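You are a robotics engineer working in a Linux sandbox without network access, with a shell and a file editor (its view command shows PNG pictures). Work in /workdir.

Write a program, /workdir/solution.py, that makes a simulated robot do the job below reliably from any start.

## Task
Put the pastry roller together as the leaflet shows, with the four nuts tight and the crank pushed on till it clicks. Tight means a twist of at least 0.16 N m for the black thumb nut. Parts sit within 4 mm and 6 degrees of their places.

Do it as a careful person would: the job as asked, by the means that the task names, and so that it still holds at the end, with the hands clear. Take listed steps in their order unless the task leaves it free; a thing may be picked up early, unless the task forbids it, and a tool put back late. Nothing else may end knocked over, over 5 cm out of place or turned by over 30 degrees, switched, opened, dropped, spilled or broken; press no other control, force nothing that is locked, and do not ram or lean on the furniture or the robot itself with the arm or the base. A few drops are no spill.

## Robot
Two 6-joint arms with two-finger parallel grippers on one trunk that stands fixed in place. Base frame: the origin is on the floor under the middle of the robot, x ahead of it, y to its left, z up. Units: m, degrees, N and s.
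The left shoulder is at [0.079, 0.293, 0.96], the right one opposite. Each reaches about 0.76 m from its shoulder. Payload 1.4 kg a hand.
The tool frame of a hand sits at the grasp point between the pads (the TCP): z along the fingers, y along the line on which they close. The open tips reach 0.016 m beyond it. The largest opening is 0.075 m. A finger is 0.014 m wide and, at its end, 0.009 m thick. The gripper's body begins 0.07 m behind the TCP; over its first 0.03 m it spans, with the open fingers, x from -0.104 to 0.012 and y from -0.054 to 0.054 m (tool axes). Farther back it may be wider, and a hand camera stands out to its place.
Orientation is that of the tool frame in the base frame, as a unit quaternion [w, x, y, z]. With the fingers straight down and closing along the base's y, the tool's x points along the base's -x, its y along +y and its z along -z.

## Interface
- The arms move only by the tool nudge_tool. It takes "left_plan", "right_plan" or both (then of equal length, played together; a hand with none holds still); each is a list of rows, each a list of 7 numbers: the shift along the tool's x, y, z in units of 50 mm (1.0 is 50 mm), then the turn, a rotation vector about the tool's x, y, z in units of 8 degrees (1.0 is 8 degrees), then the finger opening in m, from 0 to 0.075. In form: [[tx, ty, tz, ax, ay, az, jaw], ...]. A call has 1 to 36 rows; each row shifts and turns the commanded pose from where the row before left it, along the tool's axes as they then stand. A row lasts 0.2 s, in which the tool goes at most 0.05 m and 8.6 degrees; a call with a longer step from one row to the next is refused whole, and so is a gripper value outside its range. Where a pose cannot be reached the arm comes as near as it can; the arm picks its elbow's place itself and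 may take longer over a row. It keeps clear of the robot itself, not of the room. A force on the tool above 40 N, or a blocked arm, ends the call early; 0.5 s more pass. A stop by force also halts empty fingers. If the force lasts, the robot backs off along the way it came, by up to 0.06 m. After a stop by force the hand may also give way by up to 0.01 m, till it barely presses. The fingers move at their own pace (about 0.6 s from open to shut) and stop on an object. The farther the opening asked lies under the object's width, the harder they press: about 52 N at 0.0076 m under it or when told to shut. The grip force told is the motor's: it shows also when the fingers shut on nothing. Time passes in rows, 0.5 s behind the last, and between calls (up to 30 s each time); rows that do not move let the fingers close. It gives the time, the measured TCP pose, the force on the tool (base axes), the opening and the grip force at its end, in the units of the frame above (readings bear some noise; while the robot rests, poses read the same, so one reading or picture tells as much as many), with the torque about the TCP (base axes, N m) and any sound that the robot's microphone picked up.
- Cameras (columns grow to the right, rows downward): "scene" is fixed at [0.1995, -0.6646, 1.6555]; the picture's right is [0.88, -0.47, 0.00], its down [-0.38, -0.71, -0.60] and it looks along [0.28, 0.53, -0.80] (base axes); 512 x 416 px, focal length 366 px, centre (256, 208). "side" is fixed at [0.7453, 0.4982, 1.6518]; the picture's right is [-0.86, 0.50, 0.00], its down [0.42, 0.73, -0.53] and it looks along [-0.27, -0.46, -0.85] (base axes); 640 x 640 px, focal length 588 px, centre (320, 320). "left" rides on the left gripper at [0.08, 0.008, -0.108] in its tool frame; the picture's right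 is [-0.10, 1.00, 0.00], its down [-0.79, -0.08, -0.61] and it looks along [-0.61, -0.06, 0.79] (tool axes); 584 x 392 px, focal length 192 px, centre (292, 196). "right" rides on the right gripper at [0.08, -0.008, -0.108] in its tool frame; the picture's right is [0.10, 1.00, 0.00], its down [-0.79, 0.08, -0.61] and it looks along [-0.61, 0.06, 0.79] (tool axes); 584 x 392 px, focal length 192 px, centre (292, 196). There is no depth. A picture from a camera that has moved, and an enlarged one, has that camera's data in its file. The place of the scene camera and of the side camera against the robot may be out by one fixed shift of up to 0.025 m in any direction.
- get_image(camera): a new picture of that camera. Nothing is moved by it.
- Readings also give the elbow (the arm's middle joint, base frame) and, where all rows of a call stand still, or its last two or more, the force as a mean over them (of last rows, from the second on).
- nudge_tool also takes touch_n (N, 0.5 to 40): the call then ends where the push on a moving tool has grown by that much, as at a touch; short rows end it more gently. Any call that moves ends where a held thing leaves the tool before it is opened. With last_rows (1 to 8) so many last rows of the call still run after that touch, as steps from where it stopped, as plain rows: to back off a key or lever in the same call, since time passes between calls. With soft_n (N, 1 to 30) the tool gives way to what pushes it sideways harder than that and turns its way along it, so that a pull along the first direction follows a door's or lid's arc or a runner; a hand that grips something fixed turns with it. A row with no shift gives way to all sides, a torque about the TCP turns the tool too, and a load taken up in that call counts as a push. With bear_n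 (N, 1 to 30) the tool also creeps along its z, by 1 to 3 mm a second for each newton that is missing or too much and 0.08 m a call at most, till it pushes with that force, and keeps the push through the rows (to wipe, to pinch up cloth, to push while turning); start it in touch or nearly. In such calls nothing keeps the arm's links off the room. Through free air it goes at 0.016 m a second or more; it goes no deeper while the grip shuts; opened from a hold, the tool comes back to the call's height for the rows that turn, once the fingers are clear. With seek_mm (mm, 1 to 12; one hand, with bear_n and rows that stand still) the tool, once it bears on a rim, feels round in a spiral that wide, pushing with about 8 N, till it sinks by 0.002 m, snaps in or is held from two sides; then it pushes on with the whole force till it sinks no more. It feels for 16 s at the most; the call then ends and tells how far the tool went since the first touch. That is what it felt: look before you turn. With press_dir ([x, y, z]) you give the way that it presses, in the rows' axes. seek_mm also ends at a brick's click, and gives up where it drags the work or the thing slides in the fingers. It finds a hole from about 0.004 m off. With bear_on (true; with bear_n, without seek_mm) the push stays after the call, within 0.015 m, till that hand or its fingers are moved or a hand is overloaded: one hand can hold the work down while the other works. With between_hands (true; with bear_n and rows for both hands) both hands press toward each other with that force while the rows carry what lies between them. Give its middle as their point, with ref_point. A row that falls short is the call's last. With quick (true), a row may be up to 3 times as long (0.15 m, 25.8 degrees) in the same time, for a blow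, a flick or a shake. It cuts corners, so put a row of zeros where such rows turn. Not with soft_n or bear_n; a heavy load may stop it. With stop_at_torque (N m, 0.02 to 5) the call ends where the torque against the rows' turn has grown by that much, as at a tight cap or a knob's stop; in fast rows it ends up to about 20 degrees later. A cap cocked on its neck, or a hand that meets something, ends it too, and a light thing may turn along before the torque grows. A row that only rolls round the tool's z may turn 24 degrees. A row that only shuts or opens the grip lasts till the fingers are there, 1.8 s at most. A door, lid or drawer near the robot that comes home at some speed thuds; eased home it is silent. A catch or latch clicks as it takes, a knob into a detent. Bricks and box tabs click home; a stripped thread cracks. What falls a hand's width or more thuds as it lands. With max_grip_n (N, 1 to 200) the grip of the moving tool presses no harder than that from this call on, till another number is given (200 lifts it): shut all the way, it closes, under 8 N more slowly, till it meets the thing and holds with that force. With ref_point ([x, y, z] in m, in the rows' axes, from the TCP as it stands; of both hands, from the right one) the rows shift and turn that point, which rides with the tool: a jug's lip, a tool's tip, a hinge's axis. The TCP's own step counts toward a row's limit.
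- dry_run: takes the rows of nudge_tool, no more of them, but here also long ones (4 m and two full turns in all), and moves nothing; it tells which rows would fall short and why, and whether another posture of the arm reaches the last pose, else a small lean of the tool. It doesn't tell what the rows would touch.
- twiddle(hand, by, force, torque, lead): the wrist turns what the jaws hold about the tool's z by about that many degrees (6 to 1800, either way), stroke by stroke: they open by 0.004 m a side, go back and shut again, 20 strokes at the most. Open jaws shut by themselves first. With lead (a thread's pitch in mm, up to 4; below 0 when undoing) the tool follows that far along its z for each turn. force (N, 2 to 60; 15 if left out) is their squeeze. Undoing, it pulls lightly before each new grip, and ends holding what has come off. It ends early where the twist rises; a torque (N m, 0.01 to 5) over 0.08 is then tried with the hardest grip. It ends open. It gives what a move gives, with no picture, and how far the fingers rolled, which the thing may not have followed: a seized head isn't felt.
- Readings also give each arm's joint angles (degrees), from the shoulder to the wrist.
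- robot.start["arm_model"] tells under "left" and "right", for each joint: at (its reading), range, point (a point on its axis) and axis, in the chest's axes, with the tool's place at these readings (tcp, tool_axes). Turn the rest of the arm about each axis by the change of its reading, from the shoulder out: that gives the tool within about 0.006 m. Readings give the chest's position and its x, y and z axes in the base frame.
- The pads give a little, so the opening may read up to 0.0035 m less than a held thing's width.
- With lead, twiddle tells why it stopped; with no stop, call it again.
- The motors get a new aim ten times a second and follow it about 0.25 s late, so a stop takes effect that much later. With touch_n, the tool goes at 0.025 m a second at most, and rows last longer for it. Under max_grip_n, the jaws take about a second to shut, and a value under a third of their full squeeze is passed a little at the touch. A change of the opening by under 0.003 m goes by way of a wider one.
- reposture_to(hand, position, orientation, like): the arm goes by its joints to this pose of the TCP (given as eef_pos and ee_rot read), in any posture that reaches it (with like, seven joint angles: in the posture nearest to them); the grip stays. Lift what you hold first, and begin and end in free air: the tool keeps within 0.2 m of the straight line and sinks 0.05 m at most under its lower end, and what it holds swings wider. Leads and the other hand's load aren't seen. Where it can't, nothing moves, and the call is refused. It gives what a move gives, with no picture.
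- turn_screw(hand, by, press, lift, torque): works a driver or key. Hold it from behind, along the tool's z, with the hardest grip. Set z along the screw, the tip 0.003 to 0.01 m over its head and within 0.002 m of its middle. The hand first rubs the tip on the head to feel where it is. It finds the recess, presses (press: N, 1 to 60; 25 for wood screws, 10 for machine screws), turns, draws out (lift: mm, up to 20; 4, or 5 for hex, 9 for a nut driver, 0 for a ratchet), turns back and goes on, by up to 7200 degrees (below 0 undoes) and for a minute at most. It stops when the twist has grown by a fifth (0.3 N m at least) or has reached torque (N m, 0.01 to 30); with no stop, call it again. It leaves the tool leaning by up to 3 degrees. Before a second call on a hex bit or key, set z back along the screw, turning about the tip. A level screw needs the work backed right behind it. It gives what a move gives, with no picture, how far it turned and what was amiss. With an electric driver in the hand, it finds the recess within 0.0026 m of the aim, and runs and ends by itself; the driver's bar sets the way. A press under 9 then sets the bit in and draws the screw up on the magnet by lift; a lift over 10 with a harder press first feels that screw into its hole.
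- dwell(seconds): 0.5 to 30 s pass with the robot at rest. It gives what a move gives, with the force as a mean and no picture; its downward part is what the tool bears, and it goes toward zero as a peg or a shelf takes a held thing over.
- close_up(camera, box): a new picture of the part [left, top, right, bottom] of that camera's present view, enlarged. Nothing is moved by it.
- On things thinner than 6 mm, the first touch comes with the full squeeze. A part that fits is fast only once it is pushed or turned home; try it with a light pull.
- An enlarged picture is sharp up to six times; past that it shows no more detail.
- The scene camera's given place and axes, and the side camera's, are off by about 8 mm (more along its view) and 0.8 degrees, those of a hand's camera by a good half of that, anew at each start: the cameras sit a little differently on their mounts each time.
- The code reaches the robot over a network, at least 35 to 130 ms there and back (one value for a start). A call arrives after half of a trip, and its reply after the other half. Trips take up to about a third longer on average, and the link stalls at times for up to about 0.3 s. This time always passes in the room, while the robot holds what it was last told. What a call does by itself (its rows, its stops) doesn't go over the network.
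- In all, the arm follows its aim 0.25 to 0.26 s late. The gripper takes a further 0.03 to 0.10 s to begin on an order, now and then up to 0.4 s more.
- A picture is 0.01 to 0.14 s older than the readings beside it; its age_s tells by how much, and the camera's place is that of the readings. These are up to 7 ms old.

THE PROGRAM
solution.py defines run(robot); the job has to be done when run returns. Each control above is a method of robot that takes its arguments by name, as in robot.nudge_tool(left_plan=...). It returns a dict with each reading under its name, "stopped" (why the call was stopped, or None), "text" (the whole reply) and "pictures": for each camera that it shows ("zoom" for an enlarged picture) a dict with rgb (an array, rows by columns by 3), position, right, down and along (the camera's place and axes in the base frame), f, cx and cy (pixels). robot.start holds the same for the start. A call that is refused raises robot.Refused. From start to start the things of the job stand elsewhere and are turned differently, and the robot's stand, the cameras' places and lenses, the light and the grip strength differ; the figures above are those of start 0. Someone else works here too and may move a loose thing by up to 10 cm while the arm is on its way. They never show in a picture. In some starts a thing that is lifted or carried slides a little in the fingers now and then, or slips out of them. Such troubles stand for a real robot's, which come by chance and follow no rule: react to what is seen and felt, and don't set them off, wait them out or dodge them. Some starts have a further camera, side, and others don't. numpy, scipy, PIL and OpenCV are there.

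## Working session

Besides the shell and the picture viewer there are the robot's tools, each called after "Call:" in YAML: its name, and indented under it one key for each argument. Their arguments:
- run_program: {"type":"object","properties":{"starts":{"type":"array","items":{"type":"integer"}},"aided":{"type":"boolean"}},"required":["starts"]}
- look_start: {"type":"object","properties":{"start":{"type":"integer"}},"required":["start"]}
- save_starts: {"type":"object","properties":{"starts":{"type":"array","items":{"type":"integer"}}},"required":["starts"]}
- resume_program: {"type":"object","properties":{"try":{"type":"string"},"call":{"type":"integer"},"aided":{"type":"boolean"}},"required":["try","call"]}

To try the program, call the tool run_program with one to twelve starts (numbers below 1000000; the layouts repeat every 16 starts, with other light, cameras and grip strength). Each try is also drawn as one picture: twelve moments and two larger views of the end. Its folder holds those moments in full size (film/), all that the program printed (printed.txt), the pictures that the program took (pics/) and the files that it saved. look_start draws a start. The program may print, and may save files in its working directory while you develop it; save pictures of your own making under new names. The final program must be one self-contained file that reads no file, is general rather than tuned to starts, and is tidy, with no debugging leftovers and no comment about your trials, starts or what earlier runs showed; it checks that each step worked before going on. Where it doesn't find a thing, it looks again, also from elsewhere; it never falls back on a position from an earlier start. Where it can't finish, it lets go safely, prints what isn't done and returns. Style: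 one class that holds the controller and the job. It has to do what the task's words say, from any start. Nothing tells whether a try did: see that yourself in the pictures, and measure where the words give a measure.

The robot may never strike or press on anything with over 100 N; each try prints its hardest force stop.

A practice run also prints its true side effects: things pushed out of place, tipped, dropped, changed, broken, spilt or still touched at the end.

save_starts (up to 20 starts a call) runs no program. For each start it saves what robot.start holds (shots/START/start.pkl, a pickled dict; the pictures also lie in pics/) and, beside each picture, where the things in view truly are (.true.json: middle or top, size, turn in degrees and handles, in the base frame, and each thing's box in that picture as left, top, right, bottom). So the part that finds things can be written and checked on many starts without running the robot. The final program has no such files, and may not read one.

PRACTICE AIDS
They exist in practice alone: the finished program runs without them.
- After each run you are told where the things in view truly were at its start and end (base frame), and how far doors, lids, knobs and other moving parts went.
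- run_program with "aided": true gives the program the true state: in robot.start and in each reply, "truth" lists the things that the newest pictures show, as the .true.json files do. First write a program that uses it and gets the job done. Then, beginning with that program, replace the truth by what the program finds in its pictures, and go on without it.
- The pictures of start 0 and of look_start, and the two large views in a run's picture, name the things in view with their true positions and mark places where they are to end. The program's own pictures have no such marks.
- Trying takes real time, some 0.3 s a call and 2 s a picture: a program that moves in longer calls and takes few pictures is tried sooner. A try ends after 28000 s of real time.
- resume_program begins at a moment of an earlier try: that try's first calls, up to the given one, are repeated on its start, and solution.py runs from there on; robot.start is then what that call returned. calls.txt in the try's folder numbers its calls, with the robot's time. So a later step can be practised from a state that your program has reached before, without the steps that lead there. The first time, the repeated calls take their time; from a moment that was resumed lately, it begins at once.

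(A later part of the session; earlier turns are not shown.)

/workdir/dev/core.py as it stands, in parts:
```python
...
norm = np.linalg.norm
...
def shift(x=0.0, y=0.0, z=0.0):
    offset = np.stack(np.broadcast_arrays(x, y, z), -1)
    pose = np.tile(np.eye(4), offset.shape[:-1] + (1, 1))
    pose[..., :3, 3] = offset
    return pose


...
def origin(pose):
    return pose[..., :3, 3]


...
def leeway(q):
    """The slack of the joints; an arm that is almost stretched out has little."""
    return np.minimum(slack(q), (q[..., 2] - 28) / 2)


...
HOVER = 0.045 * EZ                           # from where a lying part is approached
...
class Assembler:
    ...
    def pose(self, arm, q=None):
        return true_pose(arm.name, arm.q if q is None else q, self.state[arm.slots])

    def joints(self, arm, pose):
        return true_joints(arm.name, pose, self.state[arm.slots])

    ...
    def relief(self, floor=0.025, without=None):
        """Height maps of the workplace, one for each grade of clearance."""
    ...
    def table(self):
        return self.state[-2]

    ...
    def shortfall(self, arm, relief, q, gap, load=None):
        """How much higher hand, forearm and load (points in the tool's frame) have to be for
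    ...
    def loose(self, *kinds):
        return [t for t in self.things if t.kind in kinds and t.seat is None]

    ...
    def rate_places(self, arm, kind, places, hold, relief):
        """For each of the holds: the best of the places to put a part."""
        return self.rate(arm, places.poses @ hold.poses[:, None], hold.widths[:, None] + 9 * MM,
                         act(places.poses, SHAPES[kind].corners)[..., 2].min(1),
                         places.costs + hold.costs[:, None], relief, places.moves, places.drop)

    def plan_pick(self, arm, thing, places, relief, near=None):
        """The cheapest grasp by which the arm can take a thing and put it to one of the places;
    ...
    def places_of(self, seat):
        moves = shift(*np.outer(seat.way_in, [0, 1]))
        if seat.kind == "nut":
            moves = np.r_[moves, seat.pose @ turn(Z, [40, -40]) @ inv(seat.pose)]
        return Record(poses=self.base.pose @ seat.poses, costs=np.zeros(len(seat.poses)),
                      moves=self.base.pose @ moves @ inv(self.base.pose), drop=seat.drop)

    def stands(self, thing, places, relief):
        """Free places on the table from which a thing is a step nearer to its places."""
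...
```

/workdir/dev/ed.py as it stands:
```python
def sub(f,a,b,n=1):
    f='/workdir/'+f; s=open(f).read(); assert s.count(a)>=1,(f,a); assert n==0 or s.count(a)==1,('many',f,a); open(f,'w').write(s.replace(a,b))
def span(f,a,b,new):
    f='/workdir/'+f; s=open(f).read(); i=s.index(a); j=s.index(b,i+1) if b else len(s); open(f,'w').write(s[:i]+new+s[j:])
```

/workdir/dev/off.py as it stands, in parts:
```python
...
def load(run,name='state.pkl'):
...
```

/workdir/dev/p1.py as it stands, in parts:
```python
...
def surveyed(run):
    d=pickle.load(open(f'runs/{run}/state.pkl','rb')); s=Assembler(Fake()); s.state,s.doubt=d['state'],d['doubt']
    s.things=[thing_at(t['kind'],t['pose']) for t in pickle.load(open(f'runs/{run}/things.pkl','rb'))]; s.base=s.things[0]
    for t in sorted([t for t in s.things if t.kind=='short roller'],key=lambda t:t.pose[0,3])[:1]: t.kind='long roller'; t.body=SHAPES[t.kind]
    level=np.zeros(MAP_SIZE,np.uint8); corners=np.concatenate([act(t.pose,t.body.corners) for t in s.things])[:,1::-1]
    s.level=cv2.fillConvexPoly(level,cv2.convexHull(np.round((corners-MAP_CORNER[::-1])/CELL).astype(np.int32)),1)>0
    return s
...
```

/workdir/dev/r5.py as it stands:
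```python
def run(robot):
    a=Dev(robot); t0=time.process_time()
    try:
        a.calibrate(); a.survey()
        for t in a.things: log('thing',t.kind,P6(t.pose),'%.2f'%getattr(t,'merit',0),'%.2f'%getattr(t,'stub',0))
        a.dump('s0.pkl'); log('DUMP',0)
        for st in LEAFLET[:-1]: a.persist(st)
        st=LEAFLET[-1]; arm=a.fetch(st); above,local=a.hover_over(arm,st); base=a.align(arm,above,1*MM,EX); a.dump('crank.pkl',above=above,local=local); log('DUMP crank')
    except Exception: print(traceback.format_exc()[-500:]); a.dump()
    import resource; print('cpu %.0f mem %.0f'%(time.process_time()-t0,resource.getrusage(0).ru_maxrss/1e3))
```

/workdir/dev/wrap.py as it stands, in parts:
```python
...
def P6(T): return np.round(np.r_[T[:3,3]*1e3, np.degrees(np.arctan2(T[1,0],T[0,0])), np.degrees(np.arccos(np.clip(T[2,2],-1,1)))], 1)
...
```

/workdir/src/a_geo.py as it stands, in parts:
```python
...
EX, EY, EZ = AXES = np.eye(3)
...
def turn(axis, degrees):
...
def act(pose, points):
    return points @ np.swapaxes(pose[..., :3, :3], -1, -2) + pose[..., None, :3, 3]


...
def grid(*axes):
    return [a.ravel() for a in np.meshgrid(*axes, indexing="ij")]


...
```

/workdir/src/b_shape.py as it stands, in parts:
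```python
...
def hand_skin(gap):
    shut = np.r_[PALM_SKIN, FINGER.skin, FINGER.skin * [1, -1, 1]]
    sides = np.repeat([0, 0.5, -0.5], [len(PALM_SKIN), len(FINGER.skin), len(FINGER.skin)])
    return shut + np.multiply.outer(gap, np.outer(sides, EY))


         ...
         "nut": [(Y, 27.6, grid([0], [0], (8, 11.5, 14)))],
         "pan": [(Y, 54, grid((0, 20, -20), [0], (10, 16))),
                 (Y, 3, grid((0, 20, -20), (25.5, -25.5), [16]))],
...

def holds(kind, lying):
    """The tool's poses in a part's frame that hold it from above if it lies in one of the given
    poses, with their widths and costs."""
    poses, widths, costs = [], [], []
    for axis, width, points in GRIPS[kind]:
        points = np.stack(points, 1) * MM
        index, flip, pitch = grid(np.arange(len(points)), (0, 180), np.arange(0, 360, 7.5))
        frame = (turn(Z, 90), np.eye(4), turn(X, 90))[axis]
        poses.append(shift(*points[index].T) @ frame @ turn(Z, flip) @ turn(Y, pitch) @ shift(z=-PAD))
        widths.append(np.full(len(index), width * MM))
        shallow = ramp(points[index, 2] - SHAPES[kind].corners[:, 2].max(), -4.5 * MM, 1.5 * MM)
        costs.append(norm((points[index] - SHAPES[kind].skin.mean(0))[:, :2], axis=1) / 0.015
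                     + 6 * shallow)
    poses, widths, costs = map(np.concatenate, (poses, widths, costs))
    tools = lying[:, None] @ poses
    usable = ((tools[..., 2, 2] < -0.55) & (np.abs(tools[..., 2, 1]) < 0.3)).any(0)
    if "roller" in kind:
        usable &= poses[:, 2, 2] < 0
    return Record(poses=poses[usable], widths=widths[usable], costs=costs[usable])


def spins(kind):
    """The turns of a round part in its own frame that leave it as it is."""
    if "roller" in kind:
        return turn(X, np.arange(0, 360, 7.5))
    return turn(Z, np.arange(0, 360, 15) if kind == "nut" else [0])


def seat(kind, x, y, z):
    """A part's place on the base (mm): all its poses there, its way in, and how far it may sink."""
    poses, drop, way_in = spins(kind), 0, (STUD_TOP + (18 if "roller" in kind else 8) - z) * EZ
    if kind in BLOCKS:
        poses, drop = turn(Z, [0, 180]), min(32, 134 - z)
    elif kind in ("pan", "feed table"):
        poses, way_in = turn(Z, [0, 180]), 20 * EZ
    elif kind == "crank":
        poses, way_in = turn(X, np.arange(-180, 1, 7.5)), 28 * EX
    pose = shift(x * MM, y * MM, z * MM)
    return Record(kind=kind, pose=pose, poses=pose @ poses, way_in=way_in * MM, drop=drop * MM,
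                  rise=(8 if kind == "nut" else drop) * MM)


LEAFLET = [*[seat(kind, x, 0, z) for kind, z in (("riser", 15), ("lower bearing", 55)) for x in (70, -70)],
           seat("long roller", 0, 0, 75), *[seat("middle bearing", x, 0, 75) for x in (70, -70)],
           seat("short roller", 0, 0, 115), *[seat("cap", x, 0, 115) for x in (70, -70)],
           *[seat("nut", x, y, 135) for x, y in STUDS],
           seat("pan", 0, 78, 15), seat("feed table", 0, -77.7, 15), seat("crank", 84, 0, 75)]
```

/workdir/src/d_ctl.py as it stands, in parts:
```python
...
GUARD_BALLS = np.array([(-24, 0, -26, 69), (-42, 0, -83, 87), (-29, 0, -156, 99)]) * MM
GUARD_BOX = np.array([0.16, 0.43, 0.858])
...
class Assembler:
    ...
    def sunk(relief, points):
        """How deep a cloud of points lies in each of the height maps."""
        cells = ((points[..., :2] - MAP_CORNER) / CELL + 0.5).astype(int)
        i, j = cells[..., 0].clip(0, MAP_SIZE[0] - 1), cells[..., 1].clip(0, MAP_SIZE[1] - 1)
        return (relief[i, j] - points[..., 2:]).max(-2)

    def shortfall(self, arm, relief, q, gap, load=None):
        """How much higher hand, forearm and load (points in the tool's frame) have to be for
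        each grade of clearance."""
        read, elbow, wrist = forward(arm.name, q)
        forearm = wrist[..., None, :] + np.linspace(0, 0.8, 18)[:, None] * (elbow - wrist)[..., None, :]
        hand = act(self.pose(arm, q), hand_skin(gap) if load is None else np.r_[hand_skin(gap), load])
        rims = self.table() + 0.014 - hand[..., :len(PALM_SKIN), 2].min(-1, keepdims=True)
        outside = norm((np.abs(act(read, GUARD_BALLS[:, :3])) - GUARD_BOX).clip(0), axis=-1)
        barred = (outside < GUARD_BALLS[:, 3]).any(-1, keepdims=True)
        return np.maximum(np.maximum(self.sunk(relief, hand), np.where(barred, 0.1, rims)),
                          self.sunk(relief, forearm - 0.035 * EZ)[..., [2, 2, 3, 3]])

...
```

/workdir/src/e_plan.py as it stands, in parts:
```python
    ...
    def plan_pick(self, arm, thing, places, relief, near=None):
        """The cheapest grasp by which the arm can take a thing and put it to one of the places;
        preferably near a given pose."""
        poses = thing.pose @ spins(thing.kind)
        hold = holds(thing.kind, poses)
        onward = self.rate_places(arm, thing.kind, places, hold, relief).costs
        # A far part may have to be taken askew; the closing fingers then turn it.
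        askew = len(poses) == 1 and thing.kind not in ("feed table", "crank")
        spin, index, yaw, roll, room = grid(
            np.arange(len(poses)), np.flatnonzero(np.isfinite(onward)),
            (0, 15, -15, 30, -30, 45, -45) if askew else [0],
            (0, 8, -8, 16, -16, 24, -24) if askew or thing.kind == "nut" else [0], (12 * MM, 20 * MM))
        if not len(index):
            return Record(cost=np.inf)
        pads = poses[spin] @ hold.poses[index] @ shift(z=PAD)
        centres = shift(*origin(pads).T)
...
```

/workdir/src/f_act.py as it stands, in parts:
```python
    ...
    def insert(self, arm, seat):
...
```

```bash
cd /workdir && export OMP_NUM_THREADS=1 && cat > dev/p2.py <<'EOF'
from p1 import *
def upto(s,n):
    for st in LEAFLET[:n]:
        t=s.loose(st.kind)[0]; t.seat=st.pose; t.pose=s.base.pose@st.pose
def why(run,n,pick=0):
    s=surveyed(run); upto(s,n); st=LEAFLET[n]; t=s.loose(st.kind)[pick]; places=s.places_of(st); relief=s.relief(floor=-1)
    print(run,st.kind,P6(t.pose),'others',[(o.kind,list(map(int,P6(o.pose)[[0,1,3]]))) for o in s.things if o is not t and o.seat is None and norm(origin(o.pose-t.pose))<.14])
    hold=holds(t.kind,t.pose@spins(t.kind))
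    for arm in s.arms:
        on=s.rate_places(arm,t.kind,places,hold,relief).costs
        tools=t.pose@hold.poses; q=s.joints(arm,tools); lw=np.minimum(leeway(q),leeway(s.joints(arm,shift(*HOVER)@tools)))
        sf=s.shortfall(arm,relief,q,hold.widths+.012)[:,0]
        for w in np.unique(hold.widths):
            m=hold.widths==w; print('  ',arm.name,w,'holds',m.sum(),'onward',np.isfinite(on[m]).sum(),'reach',(lw[m]>2).sum(),'best leeway %.0f'%lw[m].max(),'clear',((lw>2)&(sf<0)&m).sum(),'all',((lw>2)&(sf<0)&m&np.isfinite(on)).sum())
if __name__=='__main__':
    for r in ('20','21','22','31'): why('009_start'+r,16)
    why('009_start20',15); why('009_start28',14)
EOF
python3 dev/p2.py
```

```text
009_start20 crank [ 505.8 -463.4  752.2  -90.2    1.5] others []
   left 0.006 holds 120 onward 0 reach 0 best leeway -11 clear 0 all 0
   left 0.022 holds 60 onward 0 reach 0 best leeway -11 clear 0 all 0
   right 0.006 holds 120 onward 0 reach 27 best leeway 43 clear 0 all 0
   right 0.022 holds 60 onward 16 reach 22 best leeway 15 clear 4 all 0
009_start21 crank [ 513.5 -501.8  752.1  -86.2    1.9] others []
   left 0.006 holds 120 onward 0 reach 0 best leeway -10 clear 0 all 0
   left 0.022 holds 60 onward 0 reach 0 best leeway -10 clear 0 all 0
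   right 0.006 holds 120 onward 0 reach 24 best leeway 39 clear 0 all 0
   right 0.022 holds 60 onward 16 reach 18 best leeway 16 clear 2 all 0
009_start22 crank [ 544.2 -464.2  751.1  -89.8    2.4] others []
   left 0.006 holds 120 onward 0 reach 0 best leeway -10 clear 0 all 0
   left 0.022 holds 60 onward 0 reach 0 best leeway -10 clear 0 all 0
   right 0.006 holds 120 onward 0 reach 20 best leeway 38 clear 0 all 0
   right 0.022 holds 60 onward 16 reach 0 best leeway -0 clear 0 all 0
009_start31 crank [ 499.  -555.9  753.3  -90.5    1.3] others []
   left 0.006 holds 120 onward 0 reach 0 best leeway -11 clear 0 all 0
   left 0.022 holds 60 onward 0 reach 0 best leeway -11 clear 0 all 0
   right 0.006 holds 120 onward 17 reach 22 best leeway 36 clear 0 all 0
   right 0.022 holds 60 onward 0 reach 14 best leeway 16 clear 2 all 0
009_start20 feed table [615.7 -51.1 742.3 103.2   0.5] others []
   left 0.003 holds 60 onward 26 reach 1 best leeway 11 clear 0 all 0
   left 0.054 holds 90 onward 18 reach 0 best leeway -1 clear 0 all 0
   right 0.003 holds 60 onward 20 reach 5 best leeway 26 clear 0 all 0
   right 0.054 holds 90 onward 18 reach 0 best leeway -10 clear 0 all 0
009_start28 pan [ 394.9 -296.1  744.1   90.6    2.9] others [('crank', [402, -395, -88]), ('feed table', [511, -264, 3])]
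   left 0.003 holds 180 onward 0 reach 4 best leeway 15 clear 0 all 0
   left 0.054 holds 180 onward 0 reach 4 best leeway 11 clear 0 all 0
   right 0.003 holds 180 onward 0 reach 170 best leeway 46 clear 51 all 0
   right 0.054 holds 180 onward 0 reach 170 best leeway 43 clear 120 all 0
```

```bash
cd /workdir && export OMP_NUM_THREADS=1 && cat dev/lay.py | head -20; python3 - <<'EOF'
import json,glob,numpy as np
for k in range(16):
    seen={}
    for f in glob.glob(f'shots/{k}/pics/*.true.json'):
        d=json.load(open(f))
        for x in (d if isinstance(d,list) else d.get('things',[])): seen[(x['name'],tuple(x['centre']))]=x
    th=list(seen.values()); b=[x for x in th if 'base' in x['name']][0]
    f=lambda x:'%s(%d,%d,%d,%d)'%(x['name'].split()[-1][:5],*(np.array(x['centre'])*1e3-[0,0,740]),x['yaw'])
    print(k,f(b),*[f(x) for x in th if 'base' not in x['name'] and (x['centre'][0]<.215 or x['centre'][0]>.58 or 'feed' in x['name'] or 'pan' in x['name'])])
EOF
```

```text
import json,glob,numpy as np
for s in range(16):
    th={}
    for f in glob.glob(f'shots/{s}/pics/*.true.json'):
        d=json.load(open(f))
        L=d if isinstance(d,list) else d.get('things',d)
        for t in L: th[(t['name'],tuple(np.round(t.get('centre',t.get('top')),3)))]=t
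    out=[]
    for (n,c),t in sorted(th.items()):
        out.append('%s(%.0f,%.0f,%.0f|%s)'%({'pastry roller base':'BASE','black thumb nut':'n','riser block':'R','lower bearing':'L','middle bearing':'M','bearing cap':'C','long drive roller':'LR','short top roller':'SR','feed table':'FT','flour pan':'P'}.get(n,n),c[0]*1e3,c[1]*1e3,c[2]*1e3,t.get('yaw')))
    print(s,'side' if glob.glob(f'shots/{s}/pics/*side.png') else '',' '.join(out))
0 base(421,-153,72,173) block(637,-156,20,-153) beari(660,385,10,43) beari(707,-54,20,-21) table(628,-262,47,175) pan(538,-404,17,-81)
1 base(430,-50,72,-90) beari(582,224,24,-15) cap(605,463,10,46) cap(662,172,10,11) table(510,-242,49,-114) pan(627,3,13,5)
2 base(425,-124,72,-76) beari(629,359,20,72) cap(611,-61,10,-157) table(596,-360,49,149) pan(490,-355,17,-90)
3 base(352,-164,72,-93) beari(597,-67,20,-24) table(554,-425,49,2) pan(440,-405,17,-90) nut(625,100,9,77)
4 base(404,-110,72,-92) cap(668,80,10,11) table(606,-49,47,-77) pan(543,-367,17,43) nut(593,393,9,-167)
5 base(438,-162,72,-91) block(682,16,20,171) beari(611,-37,10,-144) table(582,-397,51,-87) pan(636,-185,13,70) nut(620,333,9,-75)
6 base(439,-108,72,-86) block(602,434,20,-67) beari(707,125,20,3) cap(627,6,10,13) table(609,-334,51,178) pan(634,-202,13,54) nut(646,172,13,150) nut(589,184,13,68)
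7 base(333,-149,72,-83) table(536,-225,47,128) pan(390,-355,17,-90)
8 base(367,-261,72,88) beari(594,99,20,160) beari(612,-4,20,166) table(491,-518,51,21) pan(601,-323,13,96)
9 base(363,-249,72,93) table(440,-422,51,-11) pan(544,-307,13,78) nut(196,-198,9,-149)
10 base(510,-82,72,-105) table(582,-268,49,14) pan(440,-305,17,-90)
11 base(419,81,72,-82) beari(598,611,10,-124) beari(644,231,20,-64) cap(673,358,10,130) cap(633,131,10,39) table(621,9,47,116) pan(491,-174,17,105)
12 base(314,-67,72,80) beari(206,97,10,-121) table(508,-275,49,3) pan(390,-305,17,-90)
13 base(417,-180,72,28) cap(610,-224,10,168) cap(599,-25,10,-175) table(552,-400,49,28) pan(427,-458,17,-89)
14 base(368,-198,72,-87) cap(601,170,10,178) cap(588,-3,10,121) table(595,-181,47,-66) pan(494,-397,17,-125)
15 base(400,-237,72,175) beari(699,72,10,177) beari(640,222,20,-147) cap(607,-122,10,3) table(547,-447,51,128) pan(651,-242,13,-61)
```

```bash
cd /workdir && export OMP_NUM_THREADS=1 && cat > /tmp/e.py <<'EOF'
import sys; sys.path.insert(0,'/workdir/dev')
from ed import *
A,B,C,D,E,F,G,I=['src/'+x for x in ('a_geo.py','b_shape.py','c_vis.py','d_ctl.py','e_plan.py','f_act.py','g_nut.py','i_job.py')]
span(D,'''        outside = norm(''','''                          self.sunk(relief, forearm''','''        beyond = np.abs(act(read, GUARD_BALLS[:, :3])) - GUARD_BOX
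        overhang = GUARD_BALLS[:, 3] ** 2 - (beyond[..., :2].clip(0) ** 2).sum(-1)
        guard = np.where(overhang > 0, np.sqrt(np.abs(overhang)) - beyond[..., 2], -1)
        return np.maximum(np.maximum(self.sunk(relief, hand), np.maximum(guard.max(-1)[..., None], rims)),
''')
span(B,'''         "pan": [(Y, 54''','''

def holds''','''         "pan": [(Y, 54, grid((0, 20, -20, 38, -38), [0], (12, 17, 22))),
                 (Y, 3, grid((0, 20, -20, 36, -36), (25.5, -25.5), (16, 22)))],
         "feed table": [(Y, 54, grid((0, 20, -20), [0], [77])),
                        (X, 3, grid((52.5, -52.5), (0, 14, -14), (91, 94)))],
         "crank": [(Y, 22, grid([44], [50], (2, -1))), (X, 20, grid([10], [0], (2, 5))),
                   (Y, 25.6, grid([3.5], [0], [2]))]}
''')
sub(B,'poses, way_in = turn(Z, [0, 180]), 20 * EZ','poses, way_in, drop = turn(Z, [0, 180]), 20 * EZ, 18')
sub(E,'askew = len(poses) == 1 and thing.kind not in ("feed table", "crank")','askew = len(poses) == 1')
EOF
python3 /tmp/e.py; ./mk.sh dev/r5.py; python3 dev/p1.py 14 009_start{20,21,22,31,28,17} > /tmp/a.txt 2>&1 & python3 dev/p1.py 13 009_start{18,19,23,25,29,30} > /tmp/b.txt 2>&1; wait; cat /tmp/a.txt /tmp/b.txt
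```

```text
start20 8s base [ 410.4 -116.8  -92. ] pan: R4/s0/t16/w3 t15 | feed: R17/s8/t38/w3 t38 | cran: R12/s8/t11/w22 t8
start21 4s base [ 438.  -158.5  -91. ] pan: R15/s8/t18/w3 t15 | feed: R9/s8/t24/w54 t23 | cran: R21/s8/t25/w22 t23
start22 4s base [ 434.1 -111.4  -85.9] pan: R13/s30/t31/w3 t30 | feed: R4/s0/t31/w54 t30 | cran: R26/s45/t24/w22 t23
start31 4s base [ 394.5 -237.7  175.3] pan: R11/s8/t25/w3 t23 | feed: R3/s0/t23/w54 t23 | cran: NOPLAN[[499, -555, -90]]
start28 3s base [311.7 -61.4  81. ] pan: NOPLAN[[394, -296, 90]] | feed: R3/s0/t14/w54 t15 | cran: R3/s0/t8/w22 t8
start17 10s base [439.3 -50.8 -90.3] pan: L19/s30/t46/w3 t45 | feed: R3/s0/t13/w54 t15 | cran: R7/s0/t9/w22 t8
start18 5s base [ 425.4 -125.   -76.2] nut: R2/s0/t0/w28 t0 210 l192@10 r210@0 | pan: R4/s0/t8/w3 t7 | feed: R4/s0/t28/w54 t30 | cran: R11/s8/t6/w22 t0
start19 4s base [ 346.6 -159.6  -93.1] nut: R2/s0/t0/w28 t0 210 l210@10 r210@0 | pan: R3/s0/t2/w3 t0 | feed: R3/s0/t21/w54 t23 | cran: R8/s0/t8/w22 t8
start23 4s base [ 333.3 -150.5  -83.9] nut: R2/s0/t1/w28 t0 210 l210@10 r210@0 | pan: R3/s0/t2/w3 t0 | feed: R3/s0/t15/w54 t15 | cran: R2/s0/t2/w22 t0
start25 5s base [ 360.8 -251.5   93.1] nut: R2/s0/t1/w28 t0 210 l0@0 r210@0 | pan: R3/s0/t2/w3 t0 | feed: R3/s0/t16/w54 t15 | cran: R5/s0/t9/w22 t8
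start29 4s base [ 418.3 -181.6   27.9] nut: R2/s0/t1/w28 t0 210 l0@0 r210@0 | pan: R3/s0/t2/w3 t0 | feed: R3/s0/t21/w54 t23 | cran: R10/s0/t16/w22 t15
start30 4s base [ 358.9 -206.6  -87.6] nut: L12/s0/t22/w28 t23 129 l126@20 r210@0 | pan: R3/s0/t3/w3 t0 | feed: R8/s8/t25/w54 t23 | cran: R5/s0/t7/w22 t8
```

```bash
cd /workdir && export OMP_NUM_THREADS=1 && cat > dev/p3.py <<'EOF'
from p2 import *
def detail(run,n,pick=0):
    why(run,n,pick)
    s=surveyed(run); upto(s,n); st=LEAFLET[n]; t=s.loose(st.kind)[pick]; places=s.places_of(st); relief=s.relief(floor=-1)
    S=s.stands(t,places,relief); print('  stands',np.isfinite(S.costs).sum(),np.sort(S.costs)[:3])
    hold=holds(t.kind,t.pose@spins(t.kind))
    for arm in s.arms:
        on=s.rate_places(arm,t.kind,S,hold,relief).costs; print('  ',arm.name,'to stand',np.isfinite(on).sum(),on.min(), s.plan_pick(arm,t,S,relief).cost)
    arm=s.arms[1]; tools=t.pose@hold.poses; q=s.joints(arm,tools); lw=np.minimum(leeway(q),leeway(s.joints(arm,shift(*HOVER)@tools)))
    sf=s.shortfall(arm,relief,q,hold.widths+.012)[:,0]
    for k in sorted(np.flatnonzero(lw>2),key=lambda k:sf[k])[:6]: print('   w',hold.widths[k],P6(tools[k]),'lw %.0f sf %.1f'%(lw[k],sf[k]*1e3),'tip',(act(tools[k],hand_skin(hold.widths[k]+.012))[:,2].min()-act(t.pose,t.body.corners)[:,2].min())*1e3,'table',s.table())
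    return s,t,places,relief,hold
detail('009_start31',16)
s,t,places,relief,hold=detail('009_start28',14)
arm=s.arms[1]
for arm in s.arms:
  tools=(places.poses[:,None]@hold.poses).reshape(-1,4,4); w=np.tile(hold.widths,2); q=s.joints(arm,tools); lw=leeway(q); sf=s.shortfall(arm,relief,q,w+.009)[:,0]
  for k in sorted(np.flatnonzero(lw>2),key=lambda k:sf[k])[:4]: print(arm.name,'seat w',w[k],P6(tools[k]),'lw %.0f sf %.1f'%(lw[k],sf[k]*1e3))
s=surveyed('009_start25'); k=int(np.argmin([t.pose[0,3] for t in s.loose('nut')])); detail('009_start25',10,k)
EOF
python3 dev/p3.py
```

```text
009_start31 crank [ 499.  -555.9  753.3  -90.5    1.3] others []
   left 0.02 holds 60 onward 0 reach 0 best leeway -11 clear 0 all 0
   left 0.022 holds 60 onward 0 reach 0 best leeway -11 clear 0 all 0
   left 0.0256 holds 30 onward 0 reach 0 best leeway -11 clear 0 all 0
   right 0.02 holds 60 onward 0 reach 12 best leeway 40 clear 10 all 0
   right 0.022 holds 60 onward 0 reach 14 best leeway 15 clear 2 all 0
   right 0.0256 holds 30 onward 0 reach 14 best leeway 28 clear 3 all 0
  stands 0 [inf inf inf]
   left to stand 0 inf inf
   right to stand 0 inf inf
   w 0.02 [ 495.7 -565.7  766.7  179.7  158.7] lw 21 sf -53.9 tip 8.034144268820654 table 0.7421673136189773
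   w 0.02 [ 495.7 -565.8  763.7  179.7  158.7] lw 21 sf -50.9 tip 5.034975240083006 table 0.7421673136189773
   w 0.0256 [ 499.2 -558.1  764.2  -90.3  171.8] lw 3 sf -50.7 tip 5.7876473517904925 table 0.7421673136189773
   w 0.02 [ 494.7 -565.7  766.3  179.8  151.2] lw 27 sf -42.1 tip 7.59209288185525 table 0.7421673136189773
   w 0.02 [ 494.6 -565.8  763.3  179.8  151.2] lw 27 sf -39.1 tip 4.592923853117714 table 0.7421673136189773
   w 0.0256 [ 499.2 -557.   764.   -90.2  164.4] lw 5 sf -35.5 tip 5.0795533365773915 table 0.7421673136189773
009_start28 pan [ 394.9 -296.1  744.1   90.6    2.9] others [('crank', [402, -395, -88]), ('feed table', [511, -264, 3])]
   left 0.003 holds 600 onward 0 reach 14 best leeway 19 clear 0 all 0
   left 0.054 holds 450 onward 0 reach 12 best leeway 16 clear 2 all 0
   right 0.003 holds 600 onward 0 reach 566 best leeway 46 clear 162 all 0
   right 0.054 holds 450 onward 0 reach 423 best leeway 43 clear 299 all 0
  stands 0 [inf inf inf]
   left to stand 0 inf inf
   right to stand 0 inf inf
   w 0.054 [ 393.6 -315.9  775.2   90.6  177.1] lw 40 sf -62.6 tip 14.736091852272093 table 0.7382320739990321
   w 0.054 [ 393.9 -337.3  774.6  -88.2  157.8] lw 15 sf -62.2 tip 12.810853456271198 table 0.7382320739990321
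   w 0.054 [ 393.4 -295.9  775.    90.6  177.1] lw 37 sf -61.6 tip 14.584681127200906 table 0.7382320739990321
   w 0.054 [ 393.2 -275.9  774.9   90.6  177.1] lw 33 sf -61.5 tip 14.433270402129716 table 0.7382320739990321
   w 0.054 [ 393.  -254.4  774.    89.4  156.9] lw 17 sf -61.2 tip 12.178132675250586 table 0.7382320739990321
   w 0.054 [ 393.6 -317.1  775.1  -89.   172.4] lw 26 sf -60.7 tip 13.982009231512604 table 0.7382320739990321
left seat w 0.003 [263.3 -31.1 783.9  81.  165. ] lw 39 sf 35.4
left seat w 0.003 [263.3 -31.1 783.9  81.  165. ] lw 39 sf 35.4
left seat w 0.003 [260.4 -49.8 783.5  81.  157.5] lw 40 sf 39.7
left seat w 0.003 [260.4 -49.8 783.5  81.  157.5] lw 40 sf 39.7
right seat w 0.054 [231.2 -71.3 783.9 -99.  165. ] lw 38 sf 33.1
right seat w 0.054 [231.2 -71.3 783.9 -99.  165. ] lw 38 sf 33.1
right seat w 0.003 [256.4 -75.3 783.9 -99.  165. ] lw 41 sf 35.4
right seat w 0.003 [256.4 -75.3 783.9 -99.  165. ] lw 41 sf 35.4
009_start25 nut [ 197.1 -201.2  740.    -1.5    0.4] others []
   left 0.027600000000000003 holds 90 onward 8 reach 48 best leeway 17 clear 0 all 0
   right 0.027600000000000003 holds 90 onward 36 reach 30 best leeway 38 clear 0 all 0
  stands 4416 [3.04 3.04 3.04]
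   left to stand 30 3.5549688413181233 inf
   right to stand 30 3.5549688413181233 inf
   w 0.027600000000000003 [ 199.4 -201.4  762.7  178.6  165.3] lw 31 sf 101.7 tip 5.341055002634709 table 0.7434684902406338
   w 0.027600000000000003 [ 200.5 -201.5  762.3  178.7  157.8] lw 38 sf 102.3 tip 4.762872449872613 table 0.7434684902406338
   w 0.027600000000000003 [ 199.4 -201.4  760.2  178.6  165.3] lw 31 sf 104.2 tip 2.8411268025573255 table 0.7434684902406338
   w 0.027600000000000003 [ 200.5 -201.4  759.8  178.7  157.8] lw 38 sf 104.8 tip 2.26294424979534 table 0.7434684902406338
   w 0.027600000000000003 [ 198.2 -201.4  762.9  178.6  172.8] lw 25 sf 106.4 tip 6.065524349769813 table 0.7434684902406338
   w 0.027600000000000003 [ 199.4 -201.4  756.7  178.6  165.3] lw 31 sf 107.6 tip -0.6587726775508784 table 0.7434684902406338
```

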